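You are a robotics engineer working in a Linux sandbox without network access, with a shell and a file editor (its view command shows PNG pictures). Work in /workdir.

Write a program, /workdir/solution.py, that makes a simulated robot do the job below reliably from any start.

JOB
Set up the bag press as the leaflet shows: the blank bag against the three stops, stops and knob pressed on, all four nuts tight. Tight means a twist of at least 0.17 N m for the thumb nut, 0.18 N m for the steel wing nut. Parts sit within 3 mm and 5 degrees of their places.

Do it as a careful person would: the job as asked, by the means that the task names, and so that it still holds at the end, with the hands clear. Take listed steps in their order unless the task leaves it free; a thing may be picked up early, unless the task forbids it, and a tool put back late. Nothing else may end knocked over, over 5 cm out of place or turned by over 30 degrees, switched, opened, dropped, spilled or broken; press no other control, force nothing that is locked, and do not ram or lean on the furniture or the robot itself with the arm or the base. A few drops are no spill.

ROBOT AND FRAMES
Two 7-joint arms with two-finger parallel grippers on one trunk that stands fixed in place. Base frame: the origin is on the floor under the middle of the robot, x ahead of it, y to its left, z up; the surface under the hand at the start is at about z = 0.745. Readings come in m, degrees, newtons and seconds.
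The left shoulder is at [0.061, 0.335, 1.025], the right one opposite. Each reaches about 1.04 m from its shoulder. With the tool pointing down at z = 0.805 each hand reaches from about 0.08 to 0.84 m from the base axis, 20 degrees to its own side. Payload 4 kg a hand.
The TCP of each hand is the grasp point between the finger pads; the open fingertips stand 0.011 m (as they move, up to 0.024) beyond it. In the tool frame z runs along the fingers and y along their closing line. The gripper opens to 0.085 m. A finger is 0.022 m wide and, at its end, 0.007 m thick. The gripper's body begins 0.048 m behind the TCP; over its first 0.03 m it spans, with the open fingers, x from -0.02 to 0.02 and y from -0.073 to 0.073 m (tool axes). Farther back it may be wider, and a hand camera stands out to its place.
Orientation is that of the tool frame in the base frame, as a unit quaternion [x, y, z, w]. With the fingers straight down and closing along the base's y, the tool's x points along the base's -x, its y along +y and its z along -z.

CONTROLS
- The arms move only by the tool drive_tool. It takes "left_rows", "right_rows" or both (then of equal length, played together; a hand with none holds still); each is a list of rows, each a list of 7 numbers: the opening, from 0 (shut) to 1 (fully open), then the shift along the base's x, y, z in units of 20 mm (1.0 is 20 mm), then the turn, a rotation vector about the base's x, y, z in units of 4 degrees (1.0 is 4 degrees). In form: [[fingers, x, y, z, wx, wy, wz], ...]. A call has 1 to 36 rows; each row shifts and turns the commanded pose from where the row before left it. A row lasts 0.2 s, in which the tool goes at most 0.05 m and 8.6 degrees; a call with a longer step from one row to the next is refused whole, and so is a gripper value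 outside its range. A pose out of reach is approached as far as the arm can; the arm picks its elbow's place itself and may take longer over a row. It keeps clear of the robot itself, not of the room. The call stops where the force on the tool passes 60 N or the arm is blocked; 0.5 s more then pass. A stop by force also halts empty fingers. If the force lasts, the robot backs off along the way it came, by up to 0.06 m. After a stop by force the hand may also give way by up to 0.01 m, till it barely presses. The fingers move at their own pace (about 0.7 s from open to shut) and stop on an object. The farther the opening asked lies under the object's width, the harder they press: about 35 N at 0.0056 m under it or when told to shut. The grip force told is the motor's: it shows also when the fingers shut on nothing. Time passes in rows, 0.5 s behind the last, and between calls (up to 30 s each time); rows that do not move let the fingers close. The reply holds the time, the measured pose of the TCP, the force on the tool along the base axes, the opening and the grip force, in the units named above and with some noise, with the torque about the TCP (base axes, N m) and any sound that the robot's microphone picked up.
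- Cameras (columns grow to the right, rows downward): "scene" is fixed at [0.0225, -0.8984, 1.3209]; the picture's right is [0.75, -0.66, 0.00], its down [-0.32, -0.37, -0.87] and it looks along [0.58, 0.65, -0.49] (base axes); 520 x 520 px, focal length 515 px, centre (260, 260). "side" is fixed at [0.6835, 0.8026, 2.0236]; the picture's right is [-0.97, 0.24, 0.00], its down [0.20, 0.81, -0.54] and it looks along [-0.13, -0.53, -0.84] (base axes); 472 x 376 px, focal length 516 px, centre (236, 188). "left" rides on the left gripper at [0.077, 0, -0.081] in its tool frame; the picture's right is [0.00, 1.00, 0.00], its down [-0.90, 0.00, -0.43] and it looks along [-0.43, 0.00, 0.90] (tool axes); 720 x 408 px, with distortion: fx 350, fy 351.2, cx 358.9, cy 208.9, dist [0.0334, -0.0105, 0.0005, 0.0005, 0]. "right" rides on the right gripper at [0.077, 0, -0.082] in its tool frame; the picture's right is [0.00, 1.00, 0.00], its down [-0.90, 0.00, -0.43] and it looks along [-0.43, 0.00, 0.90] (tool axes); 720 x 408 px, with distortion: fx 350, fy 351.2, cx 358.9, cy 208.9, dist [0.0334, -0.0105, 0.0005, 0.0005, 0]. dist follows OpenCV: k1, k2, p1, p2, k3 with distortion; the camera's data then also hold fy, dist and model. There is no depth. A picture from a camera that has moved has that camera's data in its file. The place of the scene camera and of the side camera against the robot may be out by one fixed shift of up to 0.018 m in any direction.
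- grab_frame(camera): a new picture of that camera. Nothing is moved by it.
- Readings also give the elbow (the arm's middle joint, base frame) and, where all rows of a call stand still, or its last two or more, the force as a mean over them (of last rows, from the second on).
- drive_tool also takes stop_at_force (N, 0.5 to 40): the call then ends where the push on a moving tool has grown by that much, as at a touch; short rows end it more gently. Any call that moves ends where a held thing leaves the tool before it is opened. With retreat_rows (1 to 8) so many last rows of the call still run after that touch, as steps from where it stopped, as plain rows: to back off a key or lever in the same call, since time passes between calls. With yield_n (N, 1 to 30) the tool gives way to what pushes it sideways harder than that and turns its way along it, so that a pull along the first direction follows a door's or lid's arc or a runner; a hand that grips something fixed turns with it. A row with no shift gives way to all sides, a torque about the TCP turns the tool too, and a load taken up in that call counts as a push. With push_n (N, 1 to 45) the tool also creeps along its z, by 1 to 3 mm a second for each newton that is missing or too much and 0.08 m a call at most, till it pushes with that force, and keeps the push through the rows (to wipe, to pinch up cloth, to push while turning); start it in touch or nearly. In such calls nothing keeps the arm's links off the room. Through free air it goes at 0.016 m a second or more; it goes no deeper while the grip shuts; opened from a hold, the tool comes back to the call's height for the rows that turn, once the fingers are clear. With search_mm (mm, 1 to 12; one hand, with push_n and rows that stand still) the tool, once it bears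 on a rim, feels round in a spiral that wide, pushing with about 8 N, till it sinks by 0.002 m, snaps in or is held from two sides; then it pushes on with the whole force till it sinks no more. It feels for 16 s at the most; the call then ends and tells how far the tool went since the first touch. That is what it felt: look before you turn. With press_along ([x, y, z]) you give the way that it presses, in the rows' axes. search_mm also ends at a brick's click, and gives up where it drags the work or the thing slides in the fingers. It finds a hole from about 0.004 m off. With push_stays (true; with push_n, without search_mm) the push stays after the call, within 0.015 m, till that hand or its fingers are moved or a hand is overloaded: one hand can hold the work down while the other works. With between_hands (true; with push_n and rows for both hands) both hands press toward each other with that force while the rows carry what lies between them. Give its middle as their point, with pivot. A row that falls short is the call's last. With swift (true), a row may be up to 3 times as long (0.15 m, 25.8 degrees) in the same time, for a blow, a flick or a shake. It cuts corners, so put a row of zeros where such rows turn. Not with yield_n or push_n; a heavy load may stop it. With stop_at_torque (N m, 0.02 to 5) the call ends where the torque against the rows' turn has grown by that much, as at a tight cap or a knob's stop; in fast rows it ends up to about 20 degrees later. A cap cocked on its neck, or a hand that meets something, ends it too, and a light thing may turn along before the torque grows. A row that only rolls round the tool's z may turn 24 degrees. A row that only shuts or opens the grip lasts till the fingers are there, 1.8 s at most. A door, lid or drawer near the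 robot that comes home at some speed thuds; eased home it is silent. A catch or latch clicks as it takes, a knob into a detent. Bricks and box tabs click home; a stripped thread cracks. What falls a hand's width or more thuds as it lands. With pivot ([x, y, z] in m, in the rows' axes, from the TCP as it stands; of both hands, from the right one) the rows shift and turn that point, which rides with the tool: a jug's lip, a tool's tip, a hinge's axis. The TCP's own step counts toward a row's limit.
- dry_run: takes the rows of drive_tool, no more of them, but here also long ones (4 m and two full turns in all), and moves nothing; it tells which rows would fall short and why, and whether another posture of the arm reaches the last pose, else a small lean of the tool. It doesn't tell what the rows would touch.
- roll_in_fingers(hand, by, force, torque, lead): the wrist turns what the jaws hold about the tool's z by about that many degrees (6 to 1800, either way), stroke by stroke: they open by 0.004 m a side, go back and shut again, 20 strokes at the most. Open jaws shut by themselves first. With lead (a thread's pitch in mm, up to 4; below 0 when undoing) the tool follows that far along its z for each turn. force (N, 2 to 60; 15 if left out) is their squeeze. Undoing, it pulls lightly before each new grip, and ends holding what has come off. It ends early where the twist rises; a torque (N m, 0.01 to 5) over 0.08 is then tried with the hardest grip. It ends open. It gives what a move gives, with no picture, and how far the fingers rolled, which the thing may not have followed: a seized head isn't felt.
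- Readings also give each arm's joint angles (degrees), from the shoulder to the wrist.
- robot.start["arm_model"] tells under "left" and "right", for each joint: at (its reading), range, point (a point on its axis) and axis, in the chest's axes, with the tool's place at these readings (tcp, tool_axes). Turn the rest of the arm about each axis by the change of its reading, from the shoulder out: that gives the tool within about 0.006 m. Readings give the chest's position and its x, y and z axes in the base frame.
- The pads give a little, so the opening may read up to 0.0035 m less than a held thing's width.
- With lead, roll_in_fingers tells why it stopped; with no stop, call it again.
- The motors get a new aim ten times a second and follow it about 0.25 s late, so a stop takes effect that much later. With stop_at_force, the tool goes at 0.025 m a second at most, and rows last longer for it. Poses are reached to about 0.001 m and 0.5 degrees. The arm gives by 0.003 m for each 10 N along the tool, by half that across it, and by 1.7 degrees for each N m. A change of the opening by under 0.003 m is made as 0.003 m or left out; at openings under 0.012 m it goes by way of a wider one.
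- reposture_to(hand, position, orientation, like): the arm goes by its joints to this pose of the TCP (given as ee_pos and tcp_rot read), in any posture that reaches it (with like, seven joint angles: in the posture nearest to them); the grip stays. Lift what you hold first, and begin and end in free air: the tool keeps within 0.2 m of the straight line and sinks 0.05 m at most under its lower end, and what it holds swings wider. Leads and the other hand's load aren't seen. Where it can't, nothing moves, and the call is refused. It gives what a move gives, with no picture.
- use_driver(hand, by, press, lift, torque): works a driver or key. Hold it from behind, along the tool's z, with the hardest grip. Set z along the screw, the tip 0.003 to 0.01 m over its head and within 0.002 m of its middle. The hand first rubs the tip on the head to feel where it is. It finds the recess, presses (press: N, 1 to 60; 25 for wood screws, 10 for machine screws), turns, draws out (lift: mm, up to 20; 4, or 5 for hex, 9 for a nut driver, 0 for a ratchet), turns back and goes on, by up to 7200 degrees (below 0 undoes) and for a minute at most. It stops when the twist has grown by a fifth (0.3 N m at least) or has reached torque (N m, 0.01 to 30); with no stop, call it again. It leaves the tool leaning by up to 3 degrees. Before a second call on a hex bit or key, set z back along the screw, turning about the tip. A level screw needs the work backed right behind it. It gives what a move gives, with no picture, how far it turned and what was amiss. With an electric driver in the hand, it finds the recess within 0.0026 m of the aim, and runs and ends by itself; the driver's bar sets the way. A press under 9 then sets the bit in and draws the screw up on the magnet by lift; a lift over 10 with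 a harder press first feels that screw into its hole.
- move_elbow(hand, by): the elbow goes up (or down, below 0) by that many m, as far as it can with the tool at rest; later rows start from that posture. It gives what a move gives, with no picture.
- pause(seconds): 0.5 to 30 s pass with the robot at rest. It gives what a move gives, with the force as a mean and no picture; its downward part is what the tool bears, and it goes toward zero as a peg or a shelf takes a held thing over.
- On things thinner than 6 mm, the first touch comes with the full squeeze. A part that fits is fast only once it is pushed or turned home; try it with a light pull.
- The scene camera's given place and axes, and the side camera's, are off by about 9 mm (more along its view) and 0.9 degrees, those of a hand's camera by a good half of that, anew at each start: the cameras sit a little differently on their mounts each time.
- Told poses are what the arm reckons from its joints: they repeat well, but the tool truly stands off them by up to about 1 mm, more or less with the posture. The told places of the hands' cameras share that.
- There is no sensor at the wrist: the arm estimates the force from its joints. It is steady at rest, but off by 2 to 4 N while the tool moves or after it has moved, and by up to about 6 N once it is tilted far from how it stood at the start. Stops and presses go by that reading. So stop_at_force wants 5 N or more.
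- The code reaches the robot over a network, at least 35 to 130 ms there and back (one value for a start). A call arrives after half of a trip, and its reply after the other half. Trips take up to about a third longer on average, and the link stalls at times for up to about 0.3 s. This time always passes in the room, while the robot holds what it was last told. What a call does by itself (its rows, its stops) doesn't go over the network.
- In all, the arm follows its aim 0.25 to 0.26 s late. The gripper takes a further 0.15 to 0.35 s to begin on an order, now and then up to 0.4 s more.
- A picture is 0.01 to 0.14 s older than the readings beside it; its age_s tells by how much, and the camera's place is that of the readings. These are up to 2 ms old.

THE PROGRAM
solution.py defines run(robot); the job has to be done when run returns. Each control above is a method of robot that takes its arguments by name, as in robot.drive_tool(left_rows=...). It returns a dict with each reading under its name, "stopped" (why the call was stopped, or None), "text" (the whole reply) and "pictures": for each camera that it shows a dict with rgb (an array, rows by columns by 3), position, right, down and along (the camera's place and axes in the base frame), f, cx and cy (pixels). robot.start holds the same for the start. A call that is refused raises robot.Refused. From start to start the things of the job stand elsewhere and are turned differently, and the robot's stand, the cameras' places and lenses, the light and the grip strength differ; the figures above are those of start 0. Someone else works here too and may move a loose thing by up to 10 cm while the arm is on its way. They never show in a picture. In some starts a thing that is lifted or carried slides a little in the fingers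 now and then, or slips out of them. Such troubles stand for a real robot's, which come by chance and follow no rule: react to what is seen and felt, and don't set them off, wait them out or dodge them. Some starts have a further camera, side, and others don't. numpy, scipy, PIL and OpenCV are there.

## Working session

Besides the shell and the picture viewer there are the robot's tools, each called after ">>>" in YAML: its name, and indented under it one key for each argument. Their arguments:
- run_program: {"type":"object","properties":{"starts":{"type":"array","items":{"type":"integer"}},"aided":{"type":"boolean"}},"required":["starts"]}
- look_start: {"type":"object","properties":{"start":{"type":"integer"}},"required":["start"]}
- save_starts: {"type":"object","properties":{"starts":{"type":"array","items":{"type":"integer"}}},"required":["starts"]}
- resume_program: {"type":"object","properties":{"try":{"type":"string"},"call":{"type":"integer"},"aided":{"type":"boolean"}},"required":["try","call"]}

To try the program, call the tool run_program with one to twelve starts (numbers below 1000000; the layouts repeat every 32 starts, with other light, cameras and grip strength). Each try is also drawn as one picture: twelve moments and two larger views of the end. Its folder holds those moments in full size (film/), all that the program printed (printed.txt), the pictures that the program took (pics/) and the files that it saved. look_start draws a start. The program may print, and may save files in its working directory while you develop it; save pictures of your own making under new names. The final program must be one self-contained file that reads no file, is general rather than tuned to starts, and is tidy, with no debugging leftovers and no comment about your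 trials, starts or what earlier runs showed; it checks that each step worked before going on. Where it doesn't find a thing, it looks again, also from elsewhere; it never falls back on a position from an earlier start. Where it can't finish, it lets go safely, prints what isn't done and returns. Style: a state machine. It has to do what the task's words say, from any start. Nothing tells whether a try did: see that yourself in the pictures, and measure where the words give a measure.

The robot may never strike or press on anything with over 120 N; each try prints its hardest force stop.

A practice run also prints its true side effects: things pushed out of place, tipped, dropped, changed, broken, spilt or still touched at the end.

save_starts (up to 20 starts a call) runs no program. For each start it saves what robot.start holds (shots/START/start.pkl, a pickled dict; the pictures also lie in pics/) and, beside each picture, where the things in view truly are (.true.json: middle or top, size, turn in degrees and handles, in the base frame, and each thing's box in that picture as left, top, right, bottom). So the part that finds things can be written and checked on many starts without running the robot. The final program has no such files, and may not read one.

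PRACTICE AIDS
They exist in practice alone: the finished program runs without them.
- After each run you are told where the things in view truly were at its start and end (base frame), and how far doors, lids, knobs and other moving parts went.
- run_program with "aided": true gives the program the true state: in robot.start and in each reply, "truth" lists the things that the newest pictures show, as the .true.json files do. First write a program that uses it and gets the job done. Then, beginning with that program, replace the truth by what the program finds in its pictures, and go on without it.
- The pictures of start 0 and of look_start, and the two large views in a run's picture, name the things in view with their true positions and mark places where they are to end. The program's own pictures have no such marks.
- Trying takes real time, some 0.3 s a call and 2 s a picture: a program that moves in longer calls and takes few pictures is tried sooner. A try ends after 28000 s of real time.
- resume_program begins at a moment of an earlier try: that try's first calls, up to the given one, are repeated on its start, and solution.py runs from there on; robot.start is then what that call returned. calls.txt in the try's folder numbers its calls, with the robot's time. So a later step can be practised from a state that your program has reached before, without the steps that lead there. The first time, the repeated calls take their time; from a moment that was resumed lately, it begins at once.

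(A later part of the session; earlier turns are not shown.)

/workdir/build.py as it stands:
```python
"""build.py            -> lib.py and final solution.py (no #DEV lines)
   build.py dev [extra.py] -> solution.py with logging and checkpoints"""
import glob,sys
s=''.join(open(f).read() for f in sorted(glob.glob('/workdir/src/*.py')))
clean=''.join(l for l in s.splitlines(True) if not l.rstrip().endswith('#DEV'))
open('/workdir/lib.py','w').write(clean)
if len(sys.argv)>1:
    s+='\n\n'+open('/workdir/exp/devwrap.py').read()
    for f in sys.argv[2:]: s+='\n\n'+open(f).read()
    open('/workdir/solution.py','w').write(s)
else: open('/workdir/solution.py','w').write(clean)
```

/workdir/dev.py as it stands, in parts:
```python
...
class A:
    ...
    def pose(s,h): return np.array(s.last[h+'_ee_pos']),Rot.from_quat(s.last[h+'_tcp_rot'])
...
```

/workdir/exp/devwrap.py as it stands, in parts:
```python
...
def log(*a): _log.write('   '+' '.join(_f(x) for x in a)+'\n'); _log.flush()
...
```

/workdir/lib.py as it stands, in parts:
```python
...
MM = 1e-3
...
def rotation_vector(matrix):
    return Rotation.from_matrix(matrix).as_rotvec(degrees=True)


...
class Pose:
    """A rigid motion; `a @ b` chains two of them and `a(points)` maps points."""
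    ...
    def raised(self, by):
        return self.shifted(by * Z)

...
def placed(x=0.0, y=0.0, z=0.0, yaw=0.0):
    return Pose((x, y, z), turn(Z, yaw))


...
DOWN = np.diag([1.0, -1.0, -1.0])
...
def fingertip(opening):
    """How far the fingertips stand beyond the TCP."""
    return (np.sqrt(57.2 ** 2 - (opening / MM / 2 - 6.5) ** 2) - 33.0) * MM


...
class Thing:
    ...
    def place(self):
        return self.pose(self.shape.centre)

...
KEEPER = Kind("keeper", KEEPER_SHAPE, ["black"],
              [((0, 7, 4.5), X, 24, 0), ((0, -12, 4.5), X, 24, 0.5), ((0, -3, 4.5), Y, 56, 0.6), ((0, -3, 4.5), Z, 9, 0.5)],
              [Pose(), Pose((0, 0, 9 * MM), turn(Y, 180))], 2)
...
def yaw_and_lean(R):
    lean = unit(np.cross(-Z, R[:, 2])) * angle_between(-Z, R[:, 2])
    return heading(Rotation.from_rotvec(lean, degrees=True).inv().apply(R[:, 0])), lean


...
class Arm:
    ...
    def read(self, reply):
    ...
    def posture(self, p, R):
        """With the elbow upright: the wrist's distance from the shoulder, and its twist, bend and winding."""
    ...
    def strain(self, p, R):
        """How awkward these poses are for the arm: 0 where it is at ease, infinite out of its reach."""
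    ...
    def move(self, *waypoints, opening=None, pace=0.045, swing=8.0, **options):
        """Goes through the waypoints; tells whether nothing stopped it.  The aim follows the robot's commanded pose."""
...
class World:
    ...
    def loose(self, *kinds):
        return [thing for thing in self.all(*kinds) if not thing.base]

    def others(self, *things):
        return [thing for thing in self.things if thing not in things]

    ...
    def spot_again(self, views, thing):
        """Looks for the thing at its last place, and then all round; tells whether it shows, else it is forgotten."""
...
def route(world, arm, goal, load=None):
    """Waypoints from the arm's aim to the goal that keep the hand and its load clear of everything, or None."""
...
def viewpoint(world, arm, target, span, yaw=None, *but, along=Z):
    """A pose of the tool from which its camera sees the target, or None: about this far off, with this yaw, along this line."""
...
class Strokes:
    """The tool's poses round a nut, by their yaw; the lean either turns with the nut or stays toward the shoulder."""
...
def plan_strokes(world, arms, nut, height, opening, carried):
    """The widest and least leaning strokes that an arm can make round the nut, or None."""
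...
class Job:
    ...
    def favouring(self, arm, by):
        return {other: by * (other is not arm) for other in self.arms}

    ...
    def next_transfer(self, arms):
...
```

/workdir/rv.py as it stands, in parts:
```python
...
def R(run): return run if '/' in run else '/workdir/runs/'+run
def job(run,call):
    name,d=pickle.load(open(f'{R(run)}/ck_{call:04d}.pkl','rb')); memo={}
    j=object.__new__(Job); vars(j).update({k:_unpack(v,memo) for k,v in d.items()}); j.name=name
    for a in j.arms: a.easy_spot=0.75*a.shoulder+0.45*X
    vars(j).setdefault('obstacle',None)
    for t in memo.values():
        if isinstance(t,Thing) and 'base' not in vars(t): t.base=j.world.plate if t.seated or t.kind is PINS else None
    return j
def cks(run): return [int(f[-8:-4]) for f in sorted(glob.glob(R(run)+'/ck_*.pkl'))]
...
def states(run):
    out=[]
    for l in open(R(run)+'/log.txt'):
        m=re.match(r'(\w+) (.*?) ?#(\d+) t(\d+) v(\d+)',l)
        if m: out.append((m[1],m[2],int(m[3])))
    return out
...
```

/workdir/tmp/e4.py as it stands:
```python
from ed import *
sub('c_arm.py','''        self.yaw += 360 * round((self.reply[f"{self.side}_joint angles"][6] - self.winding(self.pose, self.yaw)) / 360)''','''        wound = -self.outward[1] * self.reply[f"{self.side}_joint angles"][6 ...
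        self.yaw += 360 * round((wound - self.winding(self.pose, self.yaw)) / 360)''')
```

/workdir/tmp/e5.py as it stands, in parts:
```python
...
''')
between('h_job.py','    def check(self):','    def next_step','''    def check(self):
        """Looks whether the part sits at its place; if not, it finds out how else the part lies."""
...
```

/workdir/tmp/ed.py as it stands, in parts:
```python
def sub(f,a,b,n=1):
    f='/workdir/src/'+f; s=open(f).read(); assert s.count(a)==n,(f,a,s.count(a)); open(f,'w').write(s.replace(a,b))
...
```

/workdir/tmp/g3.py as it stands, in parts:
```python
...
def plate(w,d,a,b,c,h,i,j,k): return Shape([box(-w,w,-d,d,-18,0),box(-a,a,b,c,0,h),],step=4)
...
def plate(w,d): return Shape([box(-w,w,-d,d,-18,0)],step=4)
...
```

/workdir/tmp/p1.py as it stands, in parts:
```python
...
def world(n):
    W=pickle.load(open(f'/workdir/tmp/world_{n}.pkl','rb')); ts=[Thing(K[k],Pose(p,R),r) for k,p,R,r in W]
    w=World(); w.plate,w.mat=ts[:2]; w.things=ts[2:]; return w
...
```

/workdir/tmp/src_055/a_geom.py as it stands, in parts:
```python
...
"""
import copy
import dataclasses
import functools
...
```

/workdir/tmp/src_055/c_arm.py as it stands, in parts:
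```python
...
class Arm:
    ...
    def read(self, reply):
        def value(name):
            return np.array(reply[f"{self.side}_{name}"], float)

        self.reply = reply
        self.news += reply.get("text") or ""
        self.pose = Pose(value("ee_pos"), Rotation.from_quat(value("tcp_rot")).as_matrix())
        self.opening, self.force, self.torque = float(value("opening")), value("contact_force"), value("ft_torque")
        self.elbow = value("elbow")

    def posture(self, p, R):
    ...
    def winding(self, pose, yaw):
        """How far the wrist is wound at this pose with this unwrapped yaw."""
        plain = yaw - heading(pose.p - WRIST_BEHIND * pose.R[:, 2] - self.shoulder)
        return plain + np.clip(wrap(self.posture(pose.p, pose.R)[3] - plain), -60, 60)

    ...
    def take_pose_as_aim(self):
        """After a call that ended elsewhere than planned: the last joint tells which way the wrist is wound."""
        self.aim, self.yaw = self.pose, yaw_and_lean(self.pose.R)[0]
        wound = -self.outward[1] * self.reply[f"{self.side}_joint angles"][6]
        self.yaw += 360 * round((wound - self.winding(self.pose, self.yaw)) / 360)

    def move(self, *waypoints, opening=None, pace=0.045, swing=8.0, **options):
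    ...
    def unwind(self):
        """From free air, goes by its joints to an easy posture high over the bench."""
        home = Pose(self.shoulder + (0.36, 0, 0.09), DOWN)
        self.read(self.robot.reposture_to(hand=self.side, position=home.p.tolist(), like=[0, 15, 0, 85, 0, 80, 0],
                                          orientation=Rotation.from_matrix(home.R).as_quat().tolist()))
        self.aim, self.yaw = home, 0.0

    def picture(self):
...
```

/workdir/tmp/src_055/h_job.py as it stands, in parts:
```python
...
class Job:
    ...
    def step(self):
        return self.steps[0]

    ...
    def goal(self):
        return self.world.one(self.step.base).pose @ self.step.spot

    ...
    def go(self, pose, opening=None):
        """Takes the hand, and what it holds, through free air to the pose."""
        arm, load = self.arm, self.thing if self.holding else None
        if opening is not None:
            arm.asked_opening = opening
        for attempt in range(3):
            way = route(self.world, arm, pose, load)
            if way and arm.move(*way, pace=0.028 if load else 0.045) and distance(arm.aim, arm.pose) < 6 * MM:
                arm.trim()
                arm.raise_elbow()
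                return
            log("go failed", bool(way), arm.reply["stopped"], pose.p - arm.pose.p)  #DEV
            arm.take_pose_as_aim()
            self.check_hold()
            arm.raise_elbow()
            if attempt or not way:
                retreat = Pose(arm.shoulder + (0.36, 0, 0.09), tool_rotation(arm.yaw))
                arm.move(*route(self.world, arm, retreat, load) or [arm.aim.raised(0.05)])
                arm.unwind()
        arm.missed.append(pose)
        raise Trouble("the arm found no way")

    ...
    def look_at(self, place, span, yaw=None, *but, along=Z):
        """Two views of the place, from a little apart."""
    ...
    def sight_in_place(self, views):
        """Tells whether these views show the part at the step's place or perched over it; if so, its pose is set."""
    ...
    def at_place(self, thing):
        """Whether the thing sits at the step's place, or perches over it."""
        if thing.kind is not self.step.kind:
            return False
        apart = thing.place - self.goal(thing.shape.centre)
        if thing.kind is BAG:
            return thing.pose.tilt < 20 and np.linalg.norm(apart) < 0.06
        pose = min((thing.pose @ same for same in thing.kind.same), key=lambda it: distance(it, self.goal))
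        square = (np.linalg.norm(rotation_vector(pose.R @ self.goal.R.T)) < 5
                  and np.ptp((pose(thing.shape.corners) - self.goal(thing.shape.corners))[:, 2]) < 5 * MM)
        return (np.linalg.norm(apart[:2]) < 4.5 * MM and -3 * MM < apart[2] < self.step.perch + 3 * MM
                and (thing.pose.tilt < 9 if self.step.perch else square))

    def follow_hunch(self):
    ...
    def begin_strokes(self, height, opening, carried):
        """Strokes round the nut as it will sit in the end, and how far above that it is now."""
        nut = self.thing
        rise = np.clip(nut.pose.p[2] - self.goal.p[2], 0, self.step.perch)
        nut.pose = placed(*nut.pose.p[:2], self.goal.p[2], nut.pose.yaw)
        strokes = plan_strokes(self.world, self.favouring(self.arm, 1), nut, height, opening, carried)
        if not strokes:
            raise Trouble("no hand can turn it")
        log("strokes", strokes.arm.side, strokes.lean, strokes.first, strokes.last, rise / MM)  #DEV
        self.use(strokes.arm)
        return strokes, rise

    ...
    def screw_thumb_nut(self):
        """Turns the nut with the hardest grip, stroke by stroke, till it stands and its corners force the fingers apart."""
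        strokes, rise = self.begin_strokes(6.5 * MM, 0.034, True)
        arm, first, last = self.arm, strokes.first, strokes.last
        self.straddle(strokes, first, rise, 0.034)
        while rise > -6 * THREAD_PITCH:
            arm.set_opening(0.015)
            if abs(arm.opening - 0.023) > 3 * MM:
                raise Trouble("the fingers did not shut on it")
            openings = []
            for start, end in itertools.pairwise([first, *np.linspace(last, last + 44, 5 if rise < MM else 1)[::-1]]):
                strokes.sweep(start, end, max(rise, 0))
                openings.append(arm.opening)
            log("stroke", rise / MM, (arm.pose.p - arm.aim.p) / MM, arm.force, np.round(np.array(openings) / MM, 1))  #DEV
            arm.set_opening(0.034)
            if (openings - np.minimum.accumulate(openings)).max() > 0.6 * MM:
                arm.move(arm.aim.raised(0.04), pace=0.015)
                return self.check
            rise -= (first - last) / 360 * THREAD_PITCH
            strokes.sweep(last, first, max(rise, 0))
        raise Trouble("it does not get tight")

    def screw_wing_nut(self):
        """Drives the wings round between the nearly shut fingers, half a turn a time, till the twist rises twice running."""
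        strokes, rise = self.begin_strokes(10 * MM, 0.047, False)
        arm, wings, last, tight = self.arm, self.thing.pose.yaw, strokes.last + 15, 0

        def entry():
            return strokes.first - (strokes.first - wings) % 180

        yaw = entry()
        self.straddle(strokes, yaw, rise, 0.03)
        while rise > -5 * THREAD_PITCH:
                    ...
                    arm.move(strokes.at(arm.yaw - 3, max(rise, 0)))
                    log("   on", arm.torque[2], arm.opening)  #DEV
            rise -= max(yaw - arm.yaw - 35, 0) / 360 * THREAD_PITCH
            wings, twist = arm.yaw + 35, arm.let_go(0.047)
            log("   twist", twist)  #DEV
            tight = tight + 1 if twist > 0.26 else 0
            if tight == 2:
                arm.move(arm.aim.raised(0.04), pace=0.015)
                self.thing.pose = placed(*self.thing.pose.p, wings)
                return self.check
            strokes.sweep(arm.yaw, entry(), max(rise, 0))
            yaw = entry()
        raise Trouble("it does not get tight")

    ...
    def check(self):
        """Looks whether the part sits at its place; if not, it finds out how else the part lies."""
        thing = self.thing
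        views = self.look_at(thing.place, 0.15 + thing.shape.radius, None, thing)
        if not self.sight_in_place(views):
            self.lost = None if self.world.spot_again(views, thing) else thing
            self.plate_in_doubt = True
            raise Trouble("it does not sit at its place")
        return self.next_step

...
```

```bash
cd /workdir && cat > tmp/q5.py <<'E'
from rv import *
run='055_start336'
S=states(run)
for st,k,n in S:
    if n<365 and n>130:
        j=job(run,n); a=j.arms[1]
        print(st,k,n,a.reply.get('right_joint angles'),a.pose.p.round(2),round(a.yaw),a.elbow.round(2))
E
./py tmp/q5.py | uniq -f3 | tail -40; sed -n '314,346p' runs/055_start336/calls.txt | cut -c1-200
```

```text
314 610.1 s grab_frame
315 611.2 s drive_tool
316 611.6 s grab_frame
317 617.0 s drive_tool
318 621.8 s drive_tool
319 622.9 s move_elbow
320 623.8 s drive_tool
321 624.8 s move_elbow
322 627.5 s drive_tool
323 631.1 s drive_tool
324 632.2 s move_elbow
325 633.1 s drive_tool
326 634.1 s move_elbow
327 636.5 s drive_tool
328 639.5 s drive_tool
329 640.4 s move_elbow
330 640.9 s grab_frame
331 642.0 s drive_tool
332 644.2 s move_elbow
333 644.6 s grab_frame
334 648.0 s drive_tool
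335 649.1 s move_elbow
336 650.0 s drive_tool
337 651.0 s move_elbow
338 653.6 s drive_tool
339 657.8 s drive_tool
340 658.9 s move_elbow
341 659.7 s drive_tool
342 660.8 s move_elbow
343 663.3 s drive_tool
344 676.6 s reposture_to
345 679.5 s drive_tool
346 680.0 s grab_frameTraceback (most recent call last):
  File "/workdir/tmp/q5.py", line 7, in <module>
    print(st,k,n,a.reply.get('right_joint angles'),a.pose.p.round(2),round(a.yaw),a.elbow.round(2))
                 ^^^^^^^
AttributeError: 'Arm' object has no attribute 'reply'
```

```bash
cd /workdir && cat exp/devwrap.py; sed -i "s/a.reply.get('right_joint angles'),//" tmp/q5.py; ./py tmp/q5.py | uniq -f3 | tail -40
```

```text
import pickle,os,sys,json,time,io,traceback
_log=open('log.txt','w'); _S={'n':0,'t':0.0,'pic':0,'t0':time.time()}
def _f(x):
    if isinstance(x,np.ndarray): return '['+' '.join(_f(float(v)) for v in x.ravel())+']'
    if isinstance(x,(float,np.floating)): return f'{x:.1f}' if abs(x)>=2 else f'{x:.3f}'.rstrip('0').rstrip('.') or '0'
    if isinstance(x,(tuple,list)): return '('+' '.join(_f(v) for v in x)+')'
    return str(x).replace('\n',' / ').replace('; the commanded pose is now the measured one','').replace('it sank and bears again, or is held from two sides','sank')
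def log(*a): _log.write('   '+' '.join(_f(x) for x in a)+'\n'); _log.flush()
def log_miss(arm):
    if distance(arm.aim,arm.pose)>3.5*MM:
        t=arm.reply['text']; log('MISS',(arm.pose.p-arm.aim.p)/MM,rotation_vector(arm.pose.R@arm.aim.R.T),arm.force,t[t.index('chest axes'):].partition('\n')[2][:300])
def log_world(w):
    for t in w.things: log('  ',t.kind.name,w.plate.pose.inv(t.place)/MM,t.pose.yaw,t.pose.tilt,t.rating)
    log('plate',w.plate.pose.p,w.plate.pose.yaw,'hunches',[(r,k[0].tone,w.plate.pose.inv(p)[:2]/MM) for r,k,p in w.hunches])
def log_transfer(t):
    a,b=t.start@t.take,t.goal@t.hold
    log('transfer',t.arm.side,'final' if t.final else 'ROUGH' if t.rough else 'STAGE',t.cost,'w',t.width/MM,'pick',a.p,*yaw_and_lean(a.R),'put',b.p,*yaw_and_lean(b.R))
def show(tag,view,*pairs):
    uv=view.project(pairs[0][1](pairs[0][0].corners)); lo=np.maximum(uv.min(0)-40,0).astype(int); hi=np.minimum(uv.max(0)+40,view.size).astype(int)
    if (hi<=lo+2).any(): lo,hi=np.zeros(2,int),view.size
    s=400/max(hi-lo); im=cv2.resize(np.ascontiguousarray(view.rgb[lo[1]:hi[1],lo[0]:hi[0],::-1]),None,fx=s,fy=s,interpolation=cv2.INTER_CUBIC)
    for sh,po in pairs:
        for p in shown_edges(view,sh,po)[2]: cv2.circle(im,tuple(np.round(((p-lo+0.5)*s-0.5)*8).astype(int)),8,(255,0,255),-1,cv2.LINE_AA,3)
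    _S['pic']+=1; cv2.imwrite(f"v{_S['pic']:03d}_{tag}.jpg",im); log('pic',_S['pic'])if 0 else None
def snap(tag,arm):
    for cam in ('scene',arm.side):
        _S['pic']+=1; cv2.imwrite(f"v{_S['pic']:03d}_{tag}_{cam}.jpg",arm.robot.grab_frame(camera=cam)['pictures'][cam]['rgb'][:,:,::-1])
class _Counting:
    def __init__(s,r): s._r=r; s.start=r.start; s.Refused=r.Refused
    def __getattr__(s,name):
        def call(**kw):
            try: reply=getattr(s._r,name)(**kw)
            except s.Refused as e: log('REFUSED',name,str(e)[:300]); raise
            _S['n']+=1; _S['t']=reply.get('t',_S['t']); text=reply.get('text') or ''
            if name in('move_elbow','reposture_to'): log(name,kw.get('by'))
            if not reply.get('stopped') and ('measured one' in text or 'push_n' in kw): log('TEXT',[l for l in text.split('\n') if not l.startswith(('left','right','chest','t:'))])
            if 'heard' in text: log('HEARD',text[text.index('heard'):].split('\n')[0])
            if reply.get('stopped') and not ({'stop_at_force','push_n','stop_at_torque'}&set(kw) and 'limit' not in reply['stopped'] and 'left' not in reply['stopped'][30:]): log('STOPPED',reply['stopped'][:250])
            return reply
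        return call
_KINDS={k.name:k for k in list(globals().values()) if isinstance(k,Kind)}
_CLS={c.__name__:c for c in (Pose,Thing,World,Arm,Step,Transfer)}
def _pack(o,memo):
    if isinstance(o,Kind): return ('@kind',o.name)
    if isinstance(o,(Shape,_Counting)): return None
    if type(o).__name__ in _CLS:
        if id(o) not in memo: memo[id(o)]={'@cls':type(o).__name__}; memo[id(o)].update({k:_pack(v,memo) for k,v in vars(o).items() if k not in('reply','pins')})
        return memo[id(o)]
    if isinstance(o,(list,tuple)): return type(o)(_pack(v,memo) for v in o)
    return o
def _unpack(o,memo):
    if isinstance(o,tuple) and o and isinstance(o[0],str) and o[0]=='@kind': return _KINDS[o[1]]
    if isinstance(o,dict) and '@cls' in o:
        if id(o) not in memo:
            x=memo[id(o)]=object.__new__(_CLS[o['@cls']]); vars(x).update({k:_unpack(v,memo) for k,v in o.items() if k!='@cls'})
            if isinstance(x,Thing): x.shape=x.kind.shape
        return memo[id(o)]
    if isinstance(o,(list,tuple)): return type(o)(_unpack(v,memo) for v in o)
    return o
def _wrap(name,f):
    def state(self):
        if name in('choose','fasten','carry','seat','check','align_bag'):
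            memo={}; pickle.dump((name,{k:_pack(v,memo) for k,v in vars(self).items()}),open(f"ck_{_S['n']:04d}.pkl",'wb'))
        _log.write(f"{name} {self.steps[0].kind.name if self.steps else ''} #{_S['n']} t{_S['t']:.0f} v{_S['pic']+1} {self.arm.side if self.arm else ''}\n"); _log.flush()
        if name=='choose' and len(self.steps)<=CONF.get('until',-1): return None
        if time.time()-_S['t0']>CONF.get('real',3600): log('OUT OF TIME'); return None
        try: return f(self)
        except Trouble as e:
            log('TROUBLE',e); _S['troubles']=_S.get('troubles',0)+1
            if _S['troubles']>=CONF.get('troubles',99): return None
            raise
    return state
for _n in 'find_plate survey choose follow_hunch search search_nearby inspect plan sight_bar grasp carry set_down seat lay_bag fasten press screw_thumb_nut screw_wing_nut align_bag nudge_bag check recheck_bag track_plate recover give_up finish'.split():
    setattr(Job,_n,_wrap(_n,getattr(Job,_n)))
CONF=json.load(open('/workdir/tmp/conf.json')); HOOK=None
def run(robot):
    r=_Counting(robot); t0=time.time()
    if robot.start['t']>1 and CONF.get('resume'):
        found=[]
        for ck in CONF['resume']:
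            name,d=pickle.load(open(ck,'rb'))
            found.append((sum(np.linalg.norm(a['pose']['p']-np.array(robot.start[a['side']+'_ee_pos'])) for a in d['arms']) if 'left_ee_pos' in robot.start else 0,ck,name,d))
        _,ck,name,d=min(found,key=lambda f:f[0]); memo={}
        job=object.__new__(Job); vars(job).update({k:_unpack(v,memo) for k,v in d.items()}); job.robot=r; _S['n']=int(ck[-8:-4]); log('resumed',ck)
        for a in job.arms: a.robot=r; a.reply=robot.start
        if 'left_ee_pos' not in robot.start:
            rep=r.pause(seconds=.5)
            for a in job.arms: a.read(rep)
        fresh=leaflet_steps(); fresh=fresh[len(fresh)-len(job.steps):]
        job.steps=fresh if not CONF.get('keep_steps') else job.steps
        first=getattr(job,CONF.get('state') or name)
    else: job=Job(r); first=job.find_plate
    if CONF.get('only'): job.steps=[s for s in job.steps if s.kind.name in CONF['only']]
    try:
        if HOOK: first=HOOK(job) or first
        if first!='end': job.run(first)
    except Exception: log(traceback.format_exc()); raise
    finally: print('left',len(job.steps),'t',round(_S['t']),'real',round(time.time()-t0),'calls',_S['n'])
fasten rest 132 [0.54 0.1  0.84] 90 [ 0.37 -0.14  1.24]
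choose rest 136 [0.5  0.08 0.87] 90 [ 0.34 -0.16  1.29]Traceback (most recent call last):
  File "/workdir/tmp/q5.py", line 6, in <module>
    j=job(run,n); a=j.arms[1]
  File "/workdir/rv.py", line 18, in job
    name,d=pickle.load(open(f'{R(run)}/ck_{call:04d}.pkl','rb')); memo={}
                       ~~~~^^^^^^^^^^^^^^^^^^^^^^^^^^^^^^^^^^^^
FileNotFoundError: [Errno 2] No such file or directory: '/workdir/runs/055_start336/ck_0140.pkl'
```

```bash
cd /workdir && sed -i "s/if n<365 and n>130:/if n<365 and n>130 and n in cks(run):/" tmp/q5.py; cat >> tmp/q5.py <<'E'
for n in (316,322,327,333,338):
    j=job(run,n); a=j.arms[1]; th=[t for t in j.world.loose(KEEPER)][0]
    print(n,th.place,a.pose.p,a.yaw,a.elbow,a.posture(a.pose.p,a.pose.R))
    tr=None
    j.thing=th; tr=j.next_transfer(j.favouring(j.arm,0.3)); yaw=yaw_and_lean((tr.start@tr.take).R)[0]
    vp=viewpoint(j.world,a,th.place,0.15+th.shape.radius,yaw,th,along=th.telling_line)
    print('   vp',vp.p,yaw_and_lean(vp.R),a.posture(vp.p,vp.R),a.strain(vp.p,vp.R))
E
./py tmp/q5.py | uniq -f3 | tail -50
```

```text
fasten rest 132 [0.54 0.1  0.84] 90 [ 0.37 -0.14  1.24]
choose rest 136 [0.5  0.08 0.87] 90 [ 0.34 -0.16  1.29]
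carry rest 146 [ 0.79 -0.39  0.83] -40 [ 0.44 -0.33  1.19]
seat rest 148 [ 0.54 -0.11  0.83] 90 [ 0.36 -0.34  1.32]
fasten rest 153 [ 0.54 -0.06  0.84] 90 [ 0.36 -0.31  1.32]
choose hinge block 157 [ 0.6  -0.08  0.87] 90 [ 0.38 -0.27  1.29]
carry hinge block 167 [ 0.7  -0.18  0.83] 67 [ 0.42 -0.3   1.23]
choose hinge block 173 [ 0.66 -0.02  0.84] 30 [ 0.41 -0.19  1.22]
carry hinge block 184 [ 0.35 -0.54  1.05] 0 [ 0.1  -0.37  1.44]
seat hinge block 186 [ 0.35 -0.54  1.05] 0 [ 0.1  -0.37  1.44]
fasten hinge block 192 [ 0.35 -0.54  1.05] 0 [ 0.1  -0.37  1.44]
choose hinge block 196 [ 0.35 -0.54  1.05] 0 [ 0.1  -0.37  1.44]
carry hinge block 207 [ 0.64 -0.28  0.83] -132 [ 0.39 -0.21  1.26]
seat hinge block 209 [ 0.72 -0.1   0.86] 0 [ 0.39 -0.22  1.26]
fasten hinge block 216 [ 0.76 -0.1   0.84] 1 [ 0.42 -0.21  1.2 ]
choose hinge bar 220 [ 0.73 -0.15  0.87] 0 [ 0.39 -0.24  1.27]
choose hinge bar 224 [ 0.65 -0.03  1.03] 15 [ 0.33 -0.2   1.32]
carry hinge bar 235 [ 0.35 -0.55  1.06] 0 [ 0.11 -0.36  1.44]
seat hinge bar 237 [ 0.35 -0.55  1.06] 0 [ 0.11 -0.36  1.44]
fasten hinge bar 248 [ 0.35 -0.55  1.06] 0 [ 0.11 -0.36  1.44]
choose keeper 252 [ 0.35 -0.55  1.06] 0 [ 0.11 -0.36  1.44]
carry keeper 267 [ 0.88 -0.28  0.82] 45 [ 0.44 -0.44  1.17]
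choose keeper 275 [ 0.65 -0.24  0.82] 45 [ 0.34 -0.46  1.31]
carry keeper 287 [ 0.66 -0.23  0.83] 47 [ 0.38 -0.2   1.27]
choose keeper 293 [0.63 0.01 0.84] 120 [ 0.35 -0.09  1.22]
carry keeper 304 [ 0.35 -0.54  1.06] 0 [ 0.17 -0.29  1.43]
recover keeper 322 [ 0.42 -0.34  1.12] -27 [ 0.24 -0.1   1.33]
recover keeper 327 [ 0.42 -0.33  1.11] -28 [ 0.25 -0.09  1.32]
choose keeper 333 [ 0.65 -0.03  1.03] 15 [ 0.3  -0.11  1.29]
recover keeper 338 [ 0.42 -0.33  1.11] -14 [ 0.23 -0.1   1.34]
carry keeper 354 [ 0.86 -0.35  0.82] -33 [ 0.46 -0.31  1.15]
seat keeper 356 [ 0.76 -0.14  0.85] 90 [ 0.46 -0.31  1.16]
fasten keeper 361 [ 0.76 -0.11  0.86] 90 [ 0.46 -0.29  1.15]
316 [ 0.87 -0.36  0.76] [ 0.35 -0.54  1.06] 0.0 [ 0.17 -0.29  1.43] (array(0.49), np.float64(-0.23356798501614454), np.float64(75.96567512700904), np.float64(35.49037774881756))
   vp [ 0.83 -0.33  0.84] (-29.999999999999996, array([-10.  , -17.32,   0.  ])) (array(0.68), np.float64(-13.33537442973702), np.float64(57.77861885973538), np.float64(-40.338791311364446)) 0.0
322 [ 0.87 -0.36  0.76] [ 0.42 -0.34  1.12] -26.822143698354957 [ 0.24 -0.1   1.33] (array(0.54), np.float64(-0.0800754790222089), np.float64(86.50515926480892), np.float64(-26.863747352159763))
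   vp [ 0.83 -0.33  0.84] (-29.999999999999996, array([-10.  , -17.32,   0.  ])) (array(0.68), np.float64(-13.33537442973702), np.float64(57.77861885973538), np.float64(-40.338791311364446)) 0.0
327 [ 0.87 -0.36  0.76] [ 0.42 -0.33  1.11] -28.489484946071105 [ 0.25 -0.09  1.32] (array(0.54), np.float64(0.10934493139272336), np.float64(86.02878200398199), np.float64(-28.515913809748227))
   vp [ 0.83 -0.33  0.84] (-29.999999999999996, array([-10.  , -17.32,   0.  ])) (array(0.68), np.float64(-13.33537442973702), np.float64(57.77861885973538), np.float64(-40.338791311364446)) 0.0
333 [ 0.87 -0.36  0.76] [ 0.65 -0.03  1.03] 15.105709829227665 [ 0.3  -0.11  1.29] (array(0.69), np.float64(-2.2793730736761213), np.float64(84.06515622119407), np.float64(-13.023364978318845))
   vp [ 0.83 -0.33  0.84] (-29.999999999999996, array([-10.  , -17.32,   0.  ])) (array(0.68), np.float64(-13.33537442973702), np.float64(57.77861885973538), np.float64(-40.338791311364446)) 0.0
338 [ 0.87 -0.36  0.76] [ 0.42 -0.33  1.11] -14.13628010181279 [ 0.23 -0.1   1.34] (array(0.53), np.float64(0.05670317235736197), np.float64(85.98692442648951), np.float64(-14.227416806694475))
   vp [ 0.83 -0.33  0.84] (-29.999999999999996, array([-10.  , -17.32,   0.  ])) (array(0.68), np.float64(-13.33537442973702), np.float64(57.77861885973538), np.float64(-40.338791311364446)) 0.0
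```

```bash
cd /workdir/tmp && cat > e1.py <<'E'
from ed import *
sub('h_job.py','''        square = (np.linalg.norm(rotation_vector(pose.R @ self.goal.R.T)) < 5
                  and np.ptp((pose(thing.shape.corners) - self.goal(thing.shape.corners))[:, 2]) < 5 * MM)
        return (np.linalg.norm(apart[:2]) < 4.5 * MM and -3 * MM < apart[2] < self.step.perch + 3 * MM
                and (thing.pose.tilt < 9 if self.step.perch else square))
''','''        square = (np.linalg.norm(rotation_vector(pose.R @ self.goal.R.T)) < 5 and np.linalg.norm(apart[:2]) < 4.5 * MM
                  and np.ptp((pose(thing.shape.corners) - self.goal(thing.shape.corners))[:, 2]) < 5 * MM)
        on_its_pin = thing.pose.tilt < 9 and np.linalg.norm(apart[:2]) < 8 * MM
        return -3 * MM < apart[2] < self.step.perch + 3 * MM and (on_its_pin if self.step.perch else square)
''')
sub('h_job.py','''        """Looks whether the part sits at its place; if not, it finds out how else the part lies."""
        thing = self.thing
        views = self.look_at(thing.place, 0.15 + thing.shape.radius, None, thing)
        if not self.sight_in_place(views):
            self.lost = None if self.world.spot_again(views, thing) else thing
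            self.plate_in_doubt = True
''','''        """Looks whether the part sits at its place."""
        thing = self.thing
        if not self.sight_in_place(self.look_at(thing.place, 0.15 + thing.shape.radius, None, thing)):
            self.plate_in_doubt = True
''')
sub('h_job.py','''        """Strokes round the nut as it will sit in the end, and how far above that it is now."""
        nut = self.thing
''','''        """Strokes round the nut as it will sit in the end, and how far above that it is now; they may shift the plate."""
        nut, self.plate_in_doubt = self.thing, True
''')
sub('h_job.py','''                arm.move(arm.aim.raised(0.04), pace=0.015)
                return self.check
''','''                arm.move(arm.aim.raised(0.04), pace=0.015)
                return self.next_step
''')
sub('h_job.py','''                self.thing.pose = placed(*self.thing.pose.p, wings)
                return self.check
''','''                self.thing.pose = placed(*self.thing.pose.p, wings)
                return self.next_step
''')
sub('h_job.py','self.begin_strokes(10 * MM, 0.047, False)','self.begin_strokes(7 * MM, 0.047, False)')
E
python3 e1.py && cd .. && python3 build.py && cat > tmp/q6.py <<'E'
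from rv import *
print([round(fingertip(o)/MM,1) for o in (0.02,0.022,0.03,0.047)])
for run,n in (('055_start335',812),('055_start334',1012),('055_start334',913),('055_start339',617),('055_start337',843)):
    n=max(c for c in cks(run) if c<=n)
    j=job(run,n); nut=j.thing; nut.pose=placed(*nut.pose.p[:2],j.goal.p[2],nut.pose.yaw)
    for h in (10,7):
        print(run,h,[(a.side[0],lean,int(s.first-s.last)) for a in j.arms for lean in (0,4,8,12,16) for s in [Strokes(j.world,a,nut,h*MM,0.047,lean,False)]])
E
./py tmp/q6.py; cat conf.sh; cat exp/over.py | head -30
```

```text
[np.float64(24.1), np.float64(24.0), np.float64(23.6), np.float64(21.6)]
055_start335 10 [('l', 0, 0), ('l', 4, 0), ('l', 8, 320), ('l', 12, 320), ('l', 16, 320), ('r', 0, 0), ('r', 4, 0), ('r', 8, 0), ('r', 12, 320), ('r', 16, 320)]
055_start335 7 [('l', 0, 0), ('l', 4, 0), ('l', 8, 320), ('l', 12, 320), ('l', 16, 110), ('r', 0, 0), ('r', 4, 0), ('r', 8, 0), ('r', 12, 320), ('r', 16, 120)]
055_start334 10 [('l', 0, 0), ('l', 4, 0), ('l', 8, 320), ('l', 12, 320), ('l', 16, 320), ('r', 0, 0), ('r', 4, 0), ('r', 8, 0), ('r', 12, 320), ('r', 16, 320)]
055_start334 7 [('l', 0, 0), ('l', 4, 0), ('l', 8, 320), ('l', 12, 320), ('l', 16, 130), ('r', 0, 0), ('r', 4, 0), ('r', 8, 0), ('r', 12, 320), ('r', 16, 130)]
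055_start334 10 [('l', 0, 0), ('l', 4, 320), ('l', 8, 320), ('l', 12, 320), ('l', 16, 320), ('r', 0, 0), ('r', 4, 0), ('r', 8, 0), ('r', 12, 0), ('r', 16, 0)]
055_start334 7 [('l', 0, 0), ('l', 4, 320), ('l', 8, 320), ('l', 12, 320), ('l', 16, 120), ('r', 0, 0), ('r', 4, 0), ('r', 8, 0), ('r', 12, 0), ('r', 16, 0)]
055_start339 10 [('l', 0, 320), ('l', 4, 320), ('l', 8, 320), ('l', 12, 320), ('l', 16, 320), ('r', 0, 320), ('r', 4, 320), ('r', 8, 320), ('r', 12, 320), ('r', 16, 320)]
055_start339 7 [('l', 0, 320), ('l', 4, 320), ('l', 8, 320), ('l', 12, 320), ('l', 16, 110), ('r', 0, 320), ('r', 4, 320), ('r', 8, 320), ('r', 12, 320), ('r', 16, 120)]
055_start337 10 [('l', 0, 0), ('l', 4, 0), ('l', 8, 320), ('l', 12, 320), ('l', 16, 320), ('r', 0, 320), ('r', 4, 320), ('r', 8, 320), ('r', 12, 320), ('r', 16, 320)]
055_start337 7 [('l', 0, 0), ('l', 4, 0), ('l', 8, 320), ('l', 12, 320), ('l', 16, 120), ('r', 0, 320), ('r', 4, 320), ('r', 8, 320), ('r', 12, 320), ('r', 16, 120)]
#!/bin/bash
# conf.sh RUN CALL 'extra json' [hook]
printf '{"resume":["/workdir/runs/%s/ck_%04d.pkl"],%s}' $1 $2 "$3" > /workdir/tmp/conf.json; cd /workdir; ls runs/$1/ck_$(printf %04d $2).pkl; python3 build.py dev $4
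def HOOK(job):
    def finish(self):
        print(os.getcwd())
        py=self.world.plate.pose.p[1]; most={-3:1.5,-2:2.5,-1:4,0:7}[round((py-0.02)/0.05)]
        self.steps=[s for s in leaflet_steps() if s.kind is BAG]; bag=self.thing=self.world.one(BAG); bag.base=None; pad=6.65*MM
        for over in [o for o in (0.5,1.5,2.5,4,7) if o<=most]:
            for inward,edge in ((-X,(145,0,0)),(-Y,(-20,57.5,0))):
                edge=np.multiply(edge,MM); start=bag.pose(edge-(pad+2*MM)*inward)
                reach=self.goal.R@inward*((edge-self.goal.inv(start))@inward-pad+over*MM)
                arm,pose=fingertip_stance(self.world,self.favouring(self.arm,2),start,bag,reach=reach)
                self.use(arm); self.go(pose.raised(0.015),0); arm.move(pose.raised(0.014),pose.raised(-2*MM),pace=0.004)
                pose=pose.raised(arm.pose.p[2]-pose.p[2]-0.2*MM); arm.move(pose); f0=arm.force
                arm.move(pose.shifted(reach),pace=0.002)
                log('OVER',over,inward,'lag',(arm.aim.p-arm.pose.p)@unit(reach)/MM,'force',(arm.force-f0)@unit(reach),arm.force)
                arm.move(pose.shifted(reach-2*MM*unit(reach)),pose.raised(0.03),pace=0.01)
            p0=self.world.plate.pose.p; self.align_bag(); log('plate moved',(self.world.plate.pose.p-p0)/MM)
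        self.steps=[]; self.park()
    Job.finish=finish
```

```bash
cd /workdir/tmp && cat > e1.py <<'E'
from ed import *
sub('h_job.py','self.begin_strokes(7 * MM, 0.047, False)','self.begin_strokes(8 * MM, 0.047, False)')
sub('h_job.py','plan_strokes(self.world, self.favouring(self.arm, 1), nut','plan_strokes(self.world, self.favouring(self.arm, 0.5), nut')
E
python3 e1.py && cd .. && python3 build.py && sed -i 's/for h in (10,7)/for h in (8,)/' tmp/q6.py && ./py tmp/q6.py; cat > exp/stuck.py <<'E'
def HOOK(job):
    arm=job.arms[1]; r=job.robot
    def J(): return arm.reply['right_joint angles']
    arm.read(r.pause(seconds=.5)); print(J(),arm.pose.p,arm.elbow)
    def tryit(tag,p,R,**kw):
        try:
            arm.read(r.reposture_to(hand='right',position=list(map(float,p)),orientation=Rotation.from_matrix(R).as_quat().tolist(),**kw)); print(tag,'ok',J(),arm.elbow); return True
        except r.Refused as e: print(tag,'refused',str(e)[:200]); return False
    like=np.array([0,15,0,85,0,80,0.])
    home=Pose(arm.shoulder+(0.36,0,0.09),DOWN)
    if not tryit('home',home.p,home.R,like=like.tolist()):
        for i in range(3):
            if tryit('here',arm.pose.p,arm.pose.R,like=like.tolist()): break
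            tryit('half',arm.pose.p,arm.pose.R,like=((like+J())/2).tolist())
    tryit('home',home.p,home.R,like=like.tolist())
    return 'end'
E
cp runs/055_start336/ck_0322.pkl tmp/ck_0322.pkl; ./conf.sh 055_start336 322 '"real":3000,"troubles":3,"keep_steps":1' exp/stuck.py
```

```text
[np.float64(24.1), np.float64(24.0), np.float64(23.6), np.float64(21.6)]
055_start335 8 [('l', 0, 0), ('l', 4, 0), ('l', 8, 320), ('l', 12, 320), ('l', 16, 130), ('r', 0, 0), ('r', 4, 0), ('r', 8, 0), ('r', 12, 320), ('r', 16, 160)]
055_start334 8 [('l', 0, 0), ('l', 4, 0), ('l', 8, 320), ('l', 12, 320), ('l', 16, 320), ('r', 0, 0), ('r', 4, 0), ('r', 8, 0), ('r', 12, 320), ('r', 16, 320)]
055_start334 8 [('l', 0, 0), ('l', 4, 320), ('l', 8, 320), ('l', 12, 320), ('l', 16, 160), ('r', 0, 0), ('r', 4, 0), ('r', 8, 0), ('r', 12, 0), ('r', 16, 0)]
055_start339 8 [('l', 0, 320), ('l', 4, 320), ('l', 8, 320), ('l', 12, 320), ('l', 16, 130), ('r', 0, 320), ('r', 4, 320), ('r', 8, 320), ('r', 12, 320), ('r', 16, 320)]
055_start337 8 [('l', 0, 0), ('l', 4, 0), ('l', 8, 320), ('l', 12, 320), ('l', 16, 130), ('r', 0, 320), ('r', 4, 320), ('r', 8, 320), ('r', 12, 320), ('r', 16, 320)]
runs/055_start336/ck_0322.pkl
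```

>>> resume_program:
  try: "055_start336"
  call: 322

```text
start 336: the program ran to its end; ended at 642 s after 3 calls; force stops 0; side effects: none; picture: runs/056_start336/film.png
truly, at the start (base frame, m): screen rest middle [0.71, -0.352, 0.765], turned 91.0 degrees; screen rest middle [0.79, -0.399, 0.765], turned 140.0 degrees; hinge block middle [0.696, -0.192, 0.764], turned -23.0 degrees; hinge block middle [0.64, -0.275, 0.764], turned 138.0 degrees; hinge bar middle [0.738, 0.332, 0.776], turned -90.0 degrees; hinge keeper middle [0.867, -0.355, 0.758], turned 147.0 degrees; hinge keeper middle [0.897, -0.274, 0.758], turned 93.0 degrees; flat paper bag middle [0.804, 0.34, 0.815], turned -90.0 degrees; small printing screen middle [0.578, 0.357, 0.768], turned -68.0 degrees; clamp jaw middle [0.629, -0.332, 0.759], turned -90.0 degrees; clamp jaw middle [0.629, -0.394, 0.759], turned -90.0 degrees; small squeegee middle [0.775, -0.228, 0.787], turned -127.0 degrees; register stop middle [0.51, -0.195, 0.763], turned -90.0 degrees; register stop middle [0.507, -0.236, 0.763], turned 95.0 degrees; register stop middle [0.51, -0.293, 0.763], turned 121.0 degrees; thumb nut middle [0.567, -0.21, 0.762], turned 24.0 degrees
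truly, at the end (base frame, m): screen rest middle [0.551, 0.103, 0.783], turned -90.0 degrees; screen rest middle [0.55, -0.063, 0.783], turned -90.0 degrees; hinge block middle [0.765, 0.137, 0.782], turned -94.0 degrees; hinge block middle [0.763, -0.1, 0.782], turned -89.0 degrees; hinge bar middle [0.737, 0.017, 0.794], turned -90.0 degrees; hinge keeper middle [0.867, -0.355, 0.758], turned 147.0 degrees; hinge keeper middle [0.765, 0.137, 0.797], turned -90.0 degrees; flat paper bag middle [0.804, 0.34, 0.815], turned -90.0 degrees; small printing screen middle [0.578, 0.357, 0.768], turned -68.0 degrees; clamp jaw middle [0.629, -0.332, 0.759], turned -90.0 degrees; clamp jaw middle [0.629, -0.394, 0.759], turned -90.0 degrees; small squeegee middle [0.775, -0.228, 0.787], turned -127.0 degrees; register stop middle [0.647, 0.154, 0.781], turned -102.0 degrees; register stop middle [0.577, 0.142, 0.781], turned 79.0 degrees; register stop middle [0.576, -0.102, 0.781], turned -176.0 degrees; thumb nut middle [0.567, -0.21, 0.762], turned 24.0 degrees
[54.9, 43.8, 116.7, 88.4, 139.1, -109.3, -152.9] [ 0.4207 -0.3354  1.1154] [ 0.2419 -0.0968  1.325 ]
home ok [-3.5, 6.6, -3.0, 86.8, 0.5, 86.6, 0.5] [ 0.1071 -0.338   1.443 ]
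home ok [-3.5, 6.5, -3.0, 86.8, 0.5, 86.6, 0.5] [ 0.1071 -0.338   1.443 ]
left 11 t 642 real 7 calls 325
```

```bash
cd /workdir/tmp && cat > e1.py <<'E'
from ed import *
sub('c_arm.py','''        self.elbow = value("elbow")
''','''        self.elbow, self.joints = value("elbow"), value("joint angles")
''')
sub('c_arm.py','''        wound = -self.outward[1] * self.reply[f"{self.side}_joint angles"][6]
        self.yaw += 360 * round((wound - self.winding(self.pose, self.yaw)) / 360)
''','''        self.yaw += 360 * round((-self.outward[1] * self.joints[6] - self.winding(self.pose, self.yaw)) / 360)
''')
sub('c_arm.py','''        """From free air, goes by its joints to an easy posture high over the bench."""
        home = Pose(self.shoulder + (0.36, 0, 0.09), DOWN)
        self.read(self.robot.reposture_to(hand=self.side, position=home.p.tolist(), like=[0, 15, 0, 85, 0, 80, 0],
                                          orientation=Rotation.from_matrix(home.R).as_quat().tolist()))
        self.aim, self.yaw = home, 0.0
''','''        """From free air, goes by its joints to an easy posture high over the bench; where it finds no way, it tries others."""
        for ahead, up in ((0.36, 0.09), (0.36, 0.06), (0.42, 0.09), (0.32, 0.12), (0.42, 0.04)):
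            home = Pose(self.shoulder + (ahead, 0, up), DOWN)
            with contextlib.suppress(self.robot.Refused):
                self.read(self.robot.reposture_to(hand=self.side, position=home.p.tolist(), like=[0, 15, 0, 85, 0, 80, 0],
                                                  orientation=Rotation.from_matrix(home.R).as_quat().tolist()))
                self.aim, self.yaw = home, 0.0
                return
''')
sub('h_job.py','''            way = route(self.world, arm, pose, load)
            if way and''','''            bent_backward = arm.joints[5] < 0 and not load and not attempt
            way = None if bent_backward else route(self.world, arm, pose, load)
            if way and''')
sub('h_job.py','''            log("go failed", bool(way), arm.reply["stopped"], pose.p - arm.pose.p)  #DEV''','''            log("go failed", bool(way), arm.reply["stopped"], pose.p - arm.pose.p, arm.joints)  #DEV''')
sub('a_geom.py','import copy\n','import contextlib\nimport copy\n')
E
python3 e1.py; cd ..; head -40 src/a_geom.py; cat > exp/lean.py <<'E'
_ps=plan_strokes
def plan_strokes(world, arms, nut, height, opening, carried):
    if carried: return _ps(world, arms, nut, height, opening, carried)
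    o=[(bias,s) for arm,bias in arms.items() for s in [Strokes(world,arm,nut,height,opening,12,False)] if s.first-s.last>=230]
    return min(o,key=lambda x:x[0])[1] if o else _ps(world, arms, nut, height, opening, carried)
E
echo '{"real":4800,"troubles":10,"only":["rest","hinge block","hinge bar","screen","jaw","wing nut"]}' > tmp/conf.json; python3 build.py dev exp/lean.py
```

```text
"""Sets up the bag press as its leaflet shows.

The program is a state machine.  Every state does one thing, checks the outcome
in the hand cameras' pictures or by touch, and names the state that follows.
Lengths are in metres and angles in degrees, unless a name says otherwise.
"""
import contextlib
import copy
import dataclasses
import functools
import itertools
import time

import cv2
import numpy as np
from scipy import fft, sparse
from scipy.sparse.csgraph import connected_components, dijkstra
from scipy.sparse.linalg import spsolve
from scipy.spatial import ConvexHull
from scipy.spatial.distance import cdist
from scipy.spatial.transform import Rotation

MM = 1e-3
X, Y, Z = np.eye(3)
MAT_THICKNESS, PLATE_THICKNESS = 9 * MM, 18 * MM
BENCH_LEVEL = 0.745
MAT_LEVEL = BENCH_LEVEL + MAT_THICKNESS
PLATE_LEVEL = MAT_LEVEL + PLATE_THICKNESS


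# ---------------------------------------------------------------- poses

def unit(v):
    return v / np.maximum(np.linalg.norm(v, axis=-1, keepdims=True), 1e-12)


def turn(axis, degrees):
    return Rotation.from_rotvec(np.radians(degrees) * np.asarray(axis, float)).as_matrix()
```

```bash
cd /workdir && python3 - <<'E'
s=open('exp/devwrap.py').read()
s=s.replace("        for a in job.arms: a.robot=r; a.reply=robot.start\n","        for a in job.arms: a.robot=r; a.reply=robot.start; 'left_ee_pos' in robot.start and setattr(a,'joints',np.array(robot.start[a.side+'_joint angles']))\n")
open('exp/devwrap.py','w').write(s)
E
python3 build.py dev exp/lean.py
```

```text
(no output)
```

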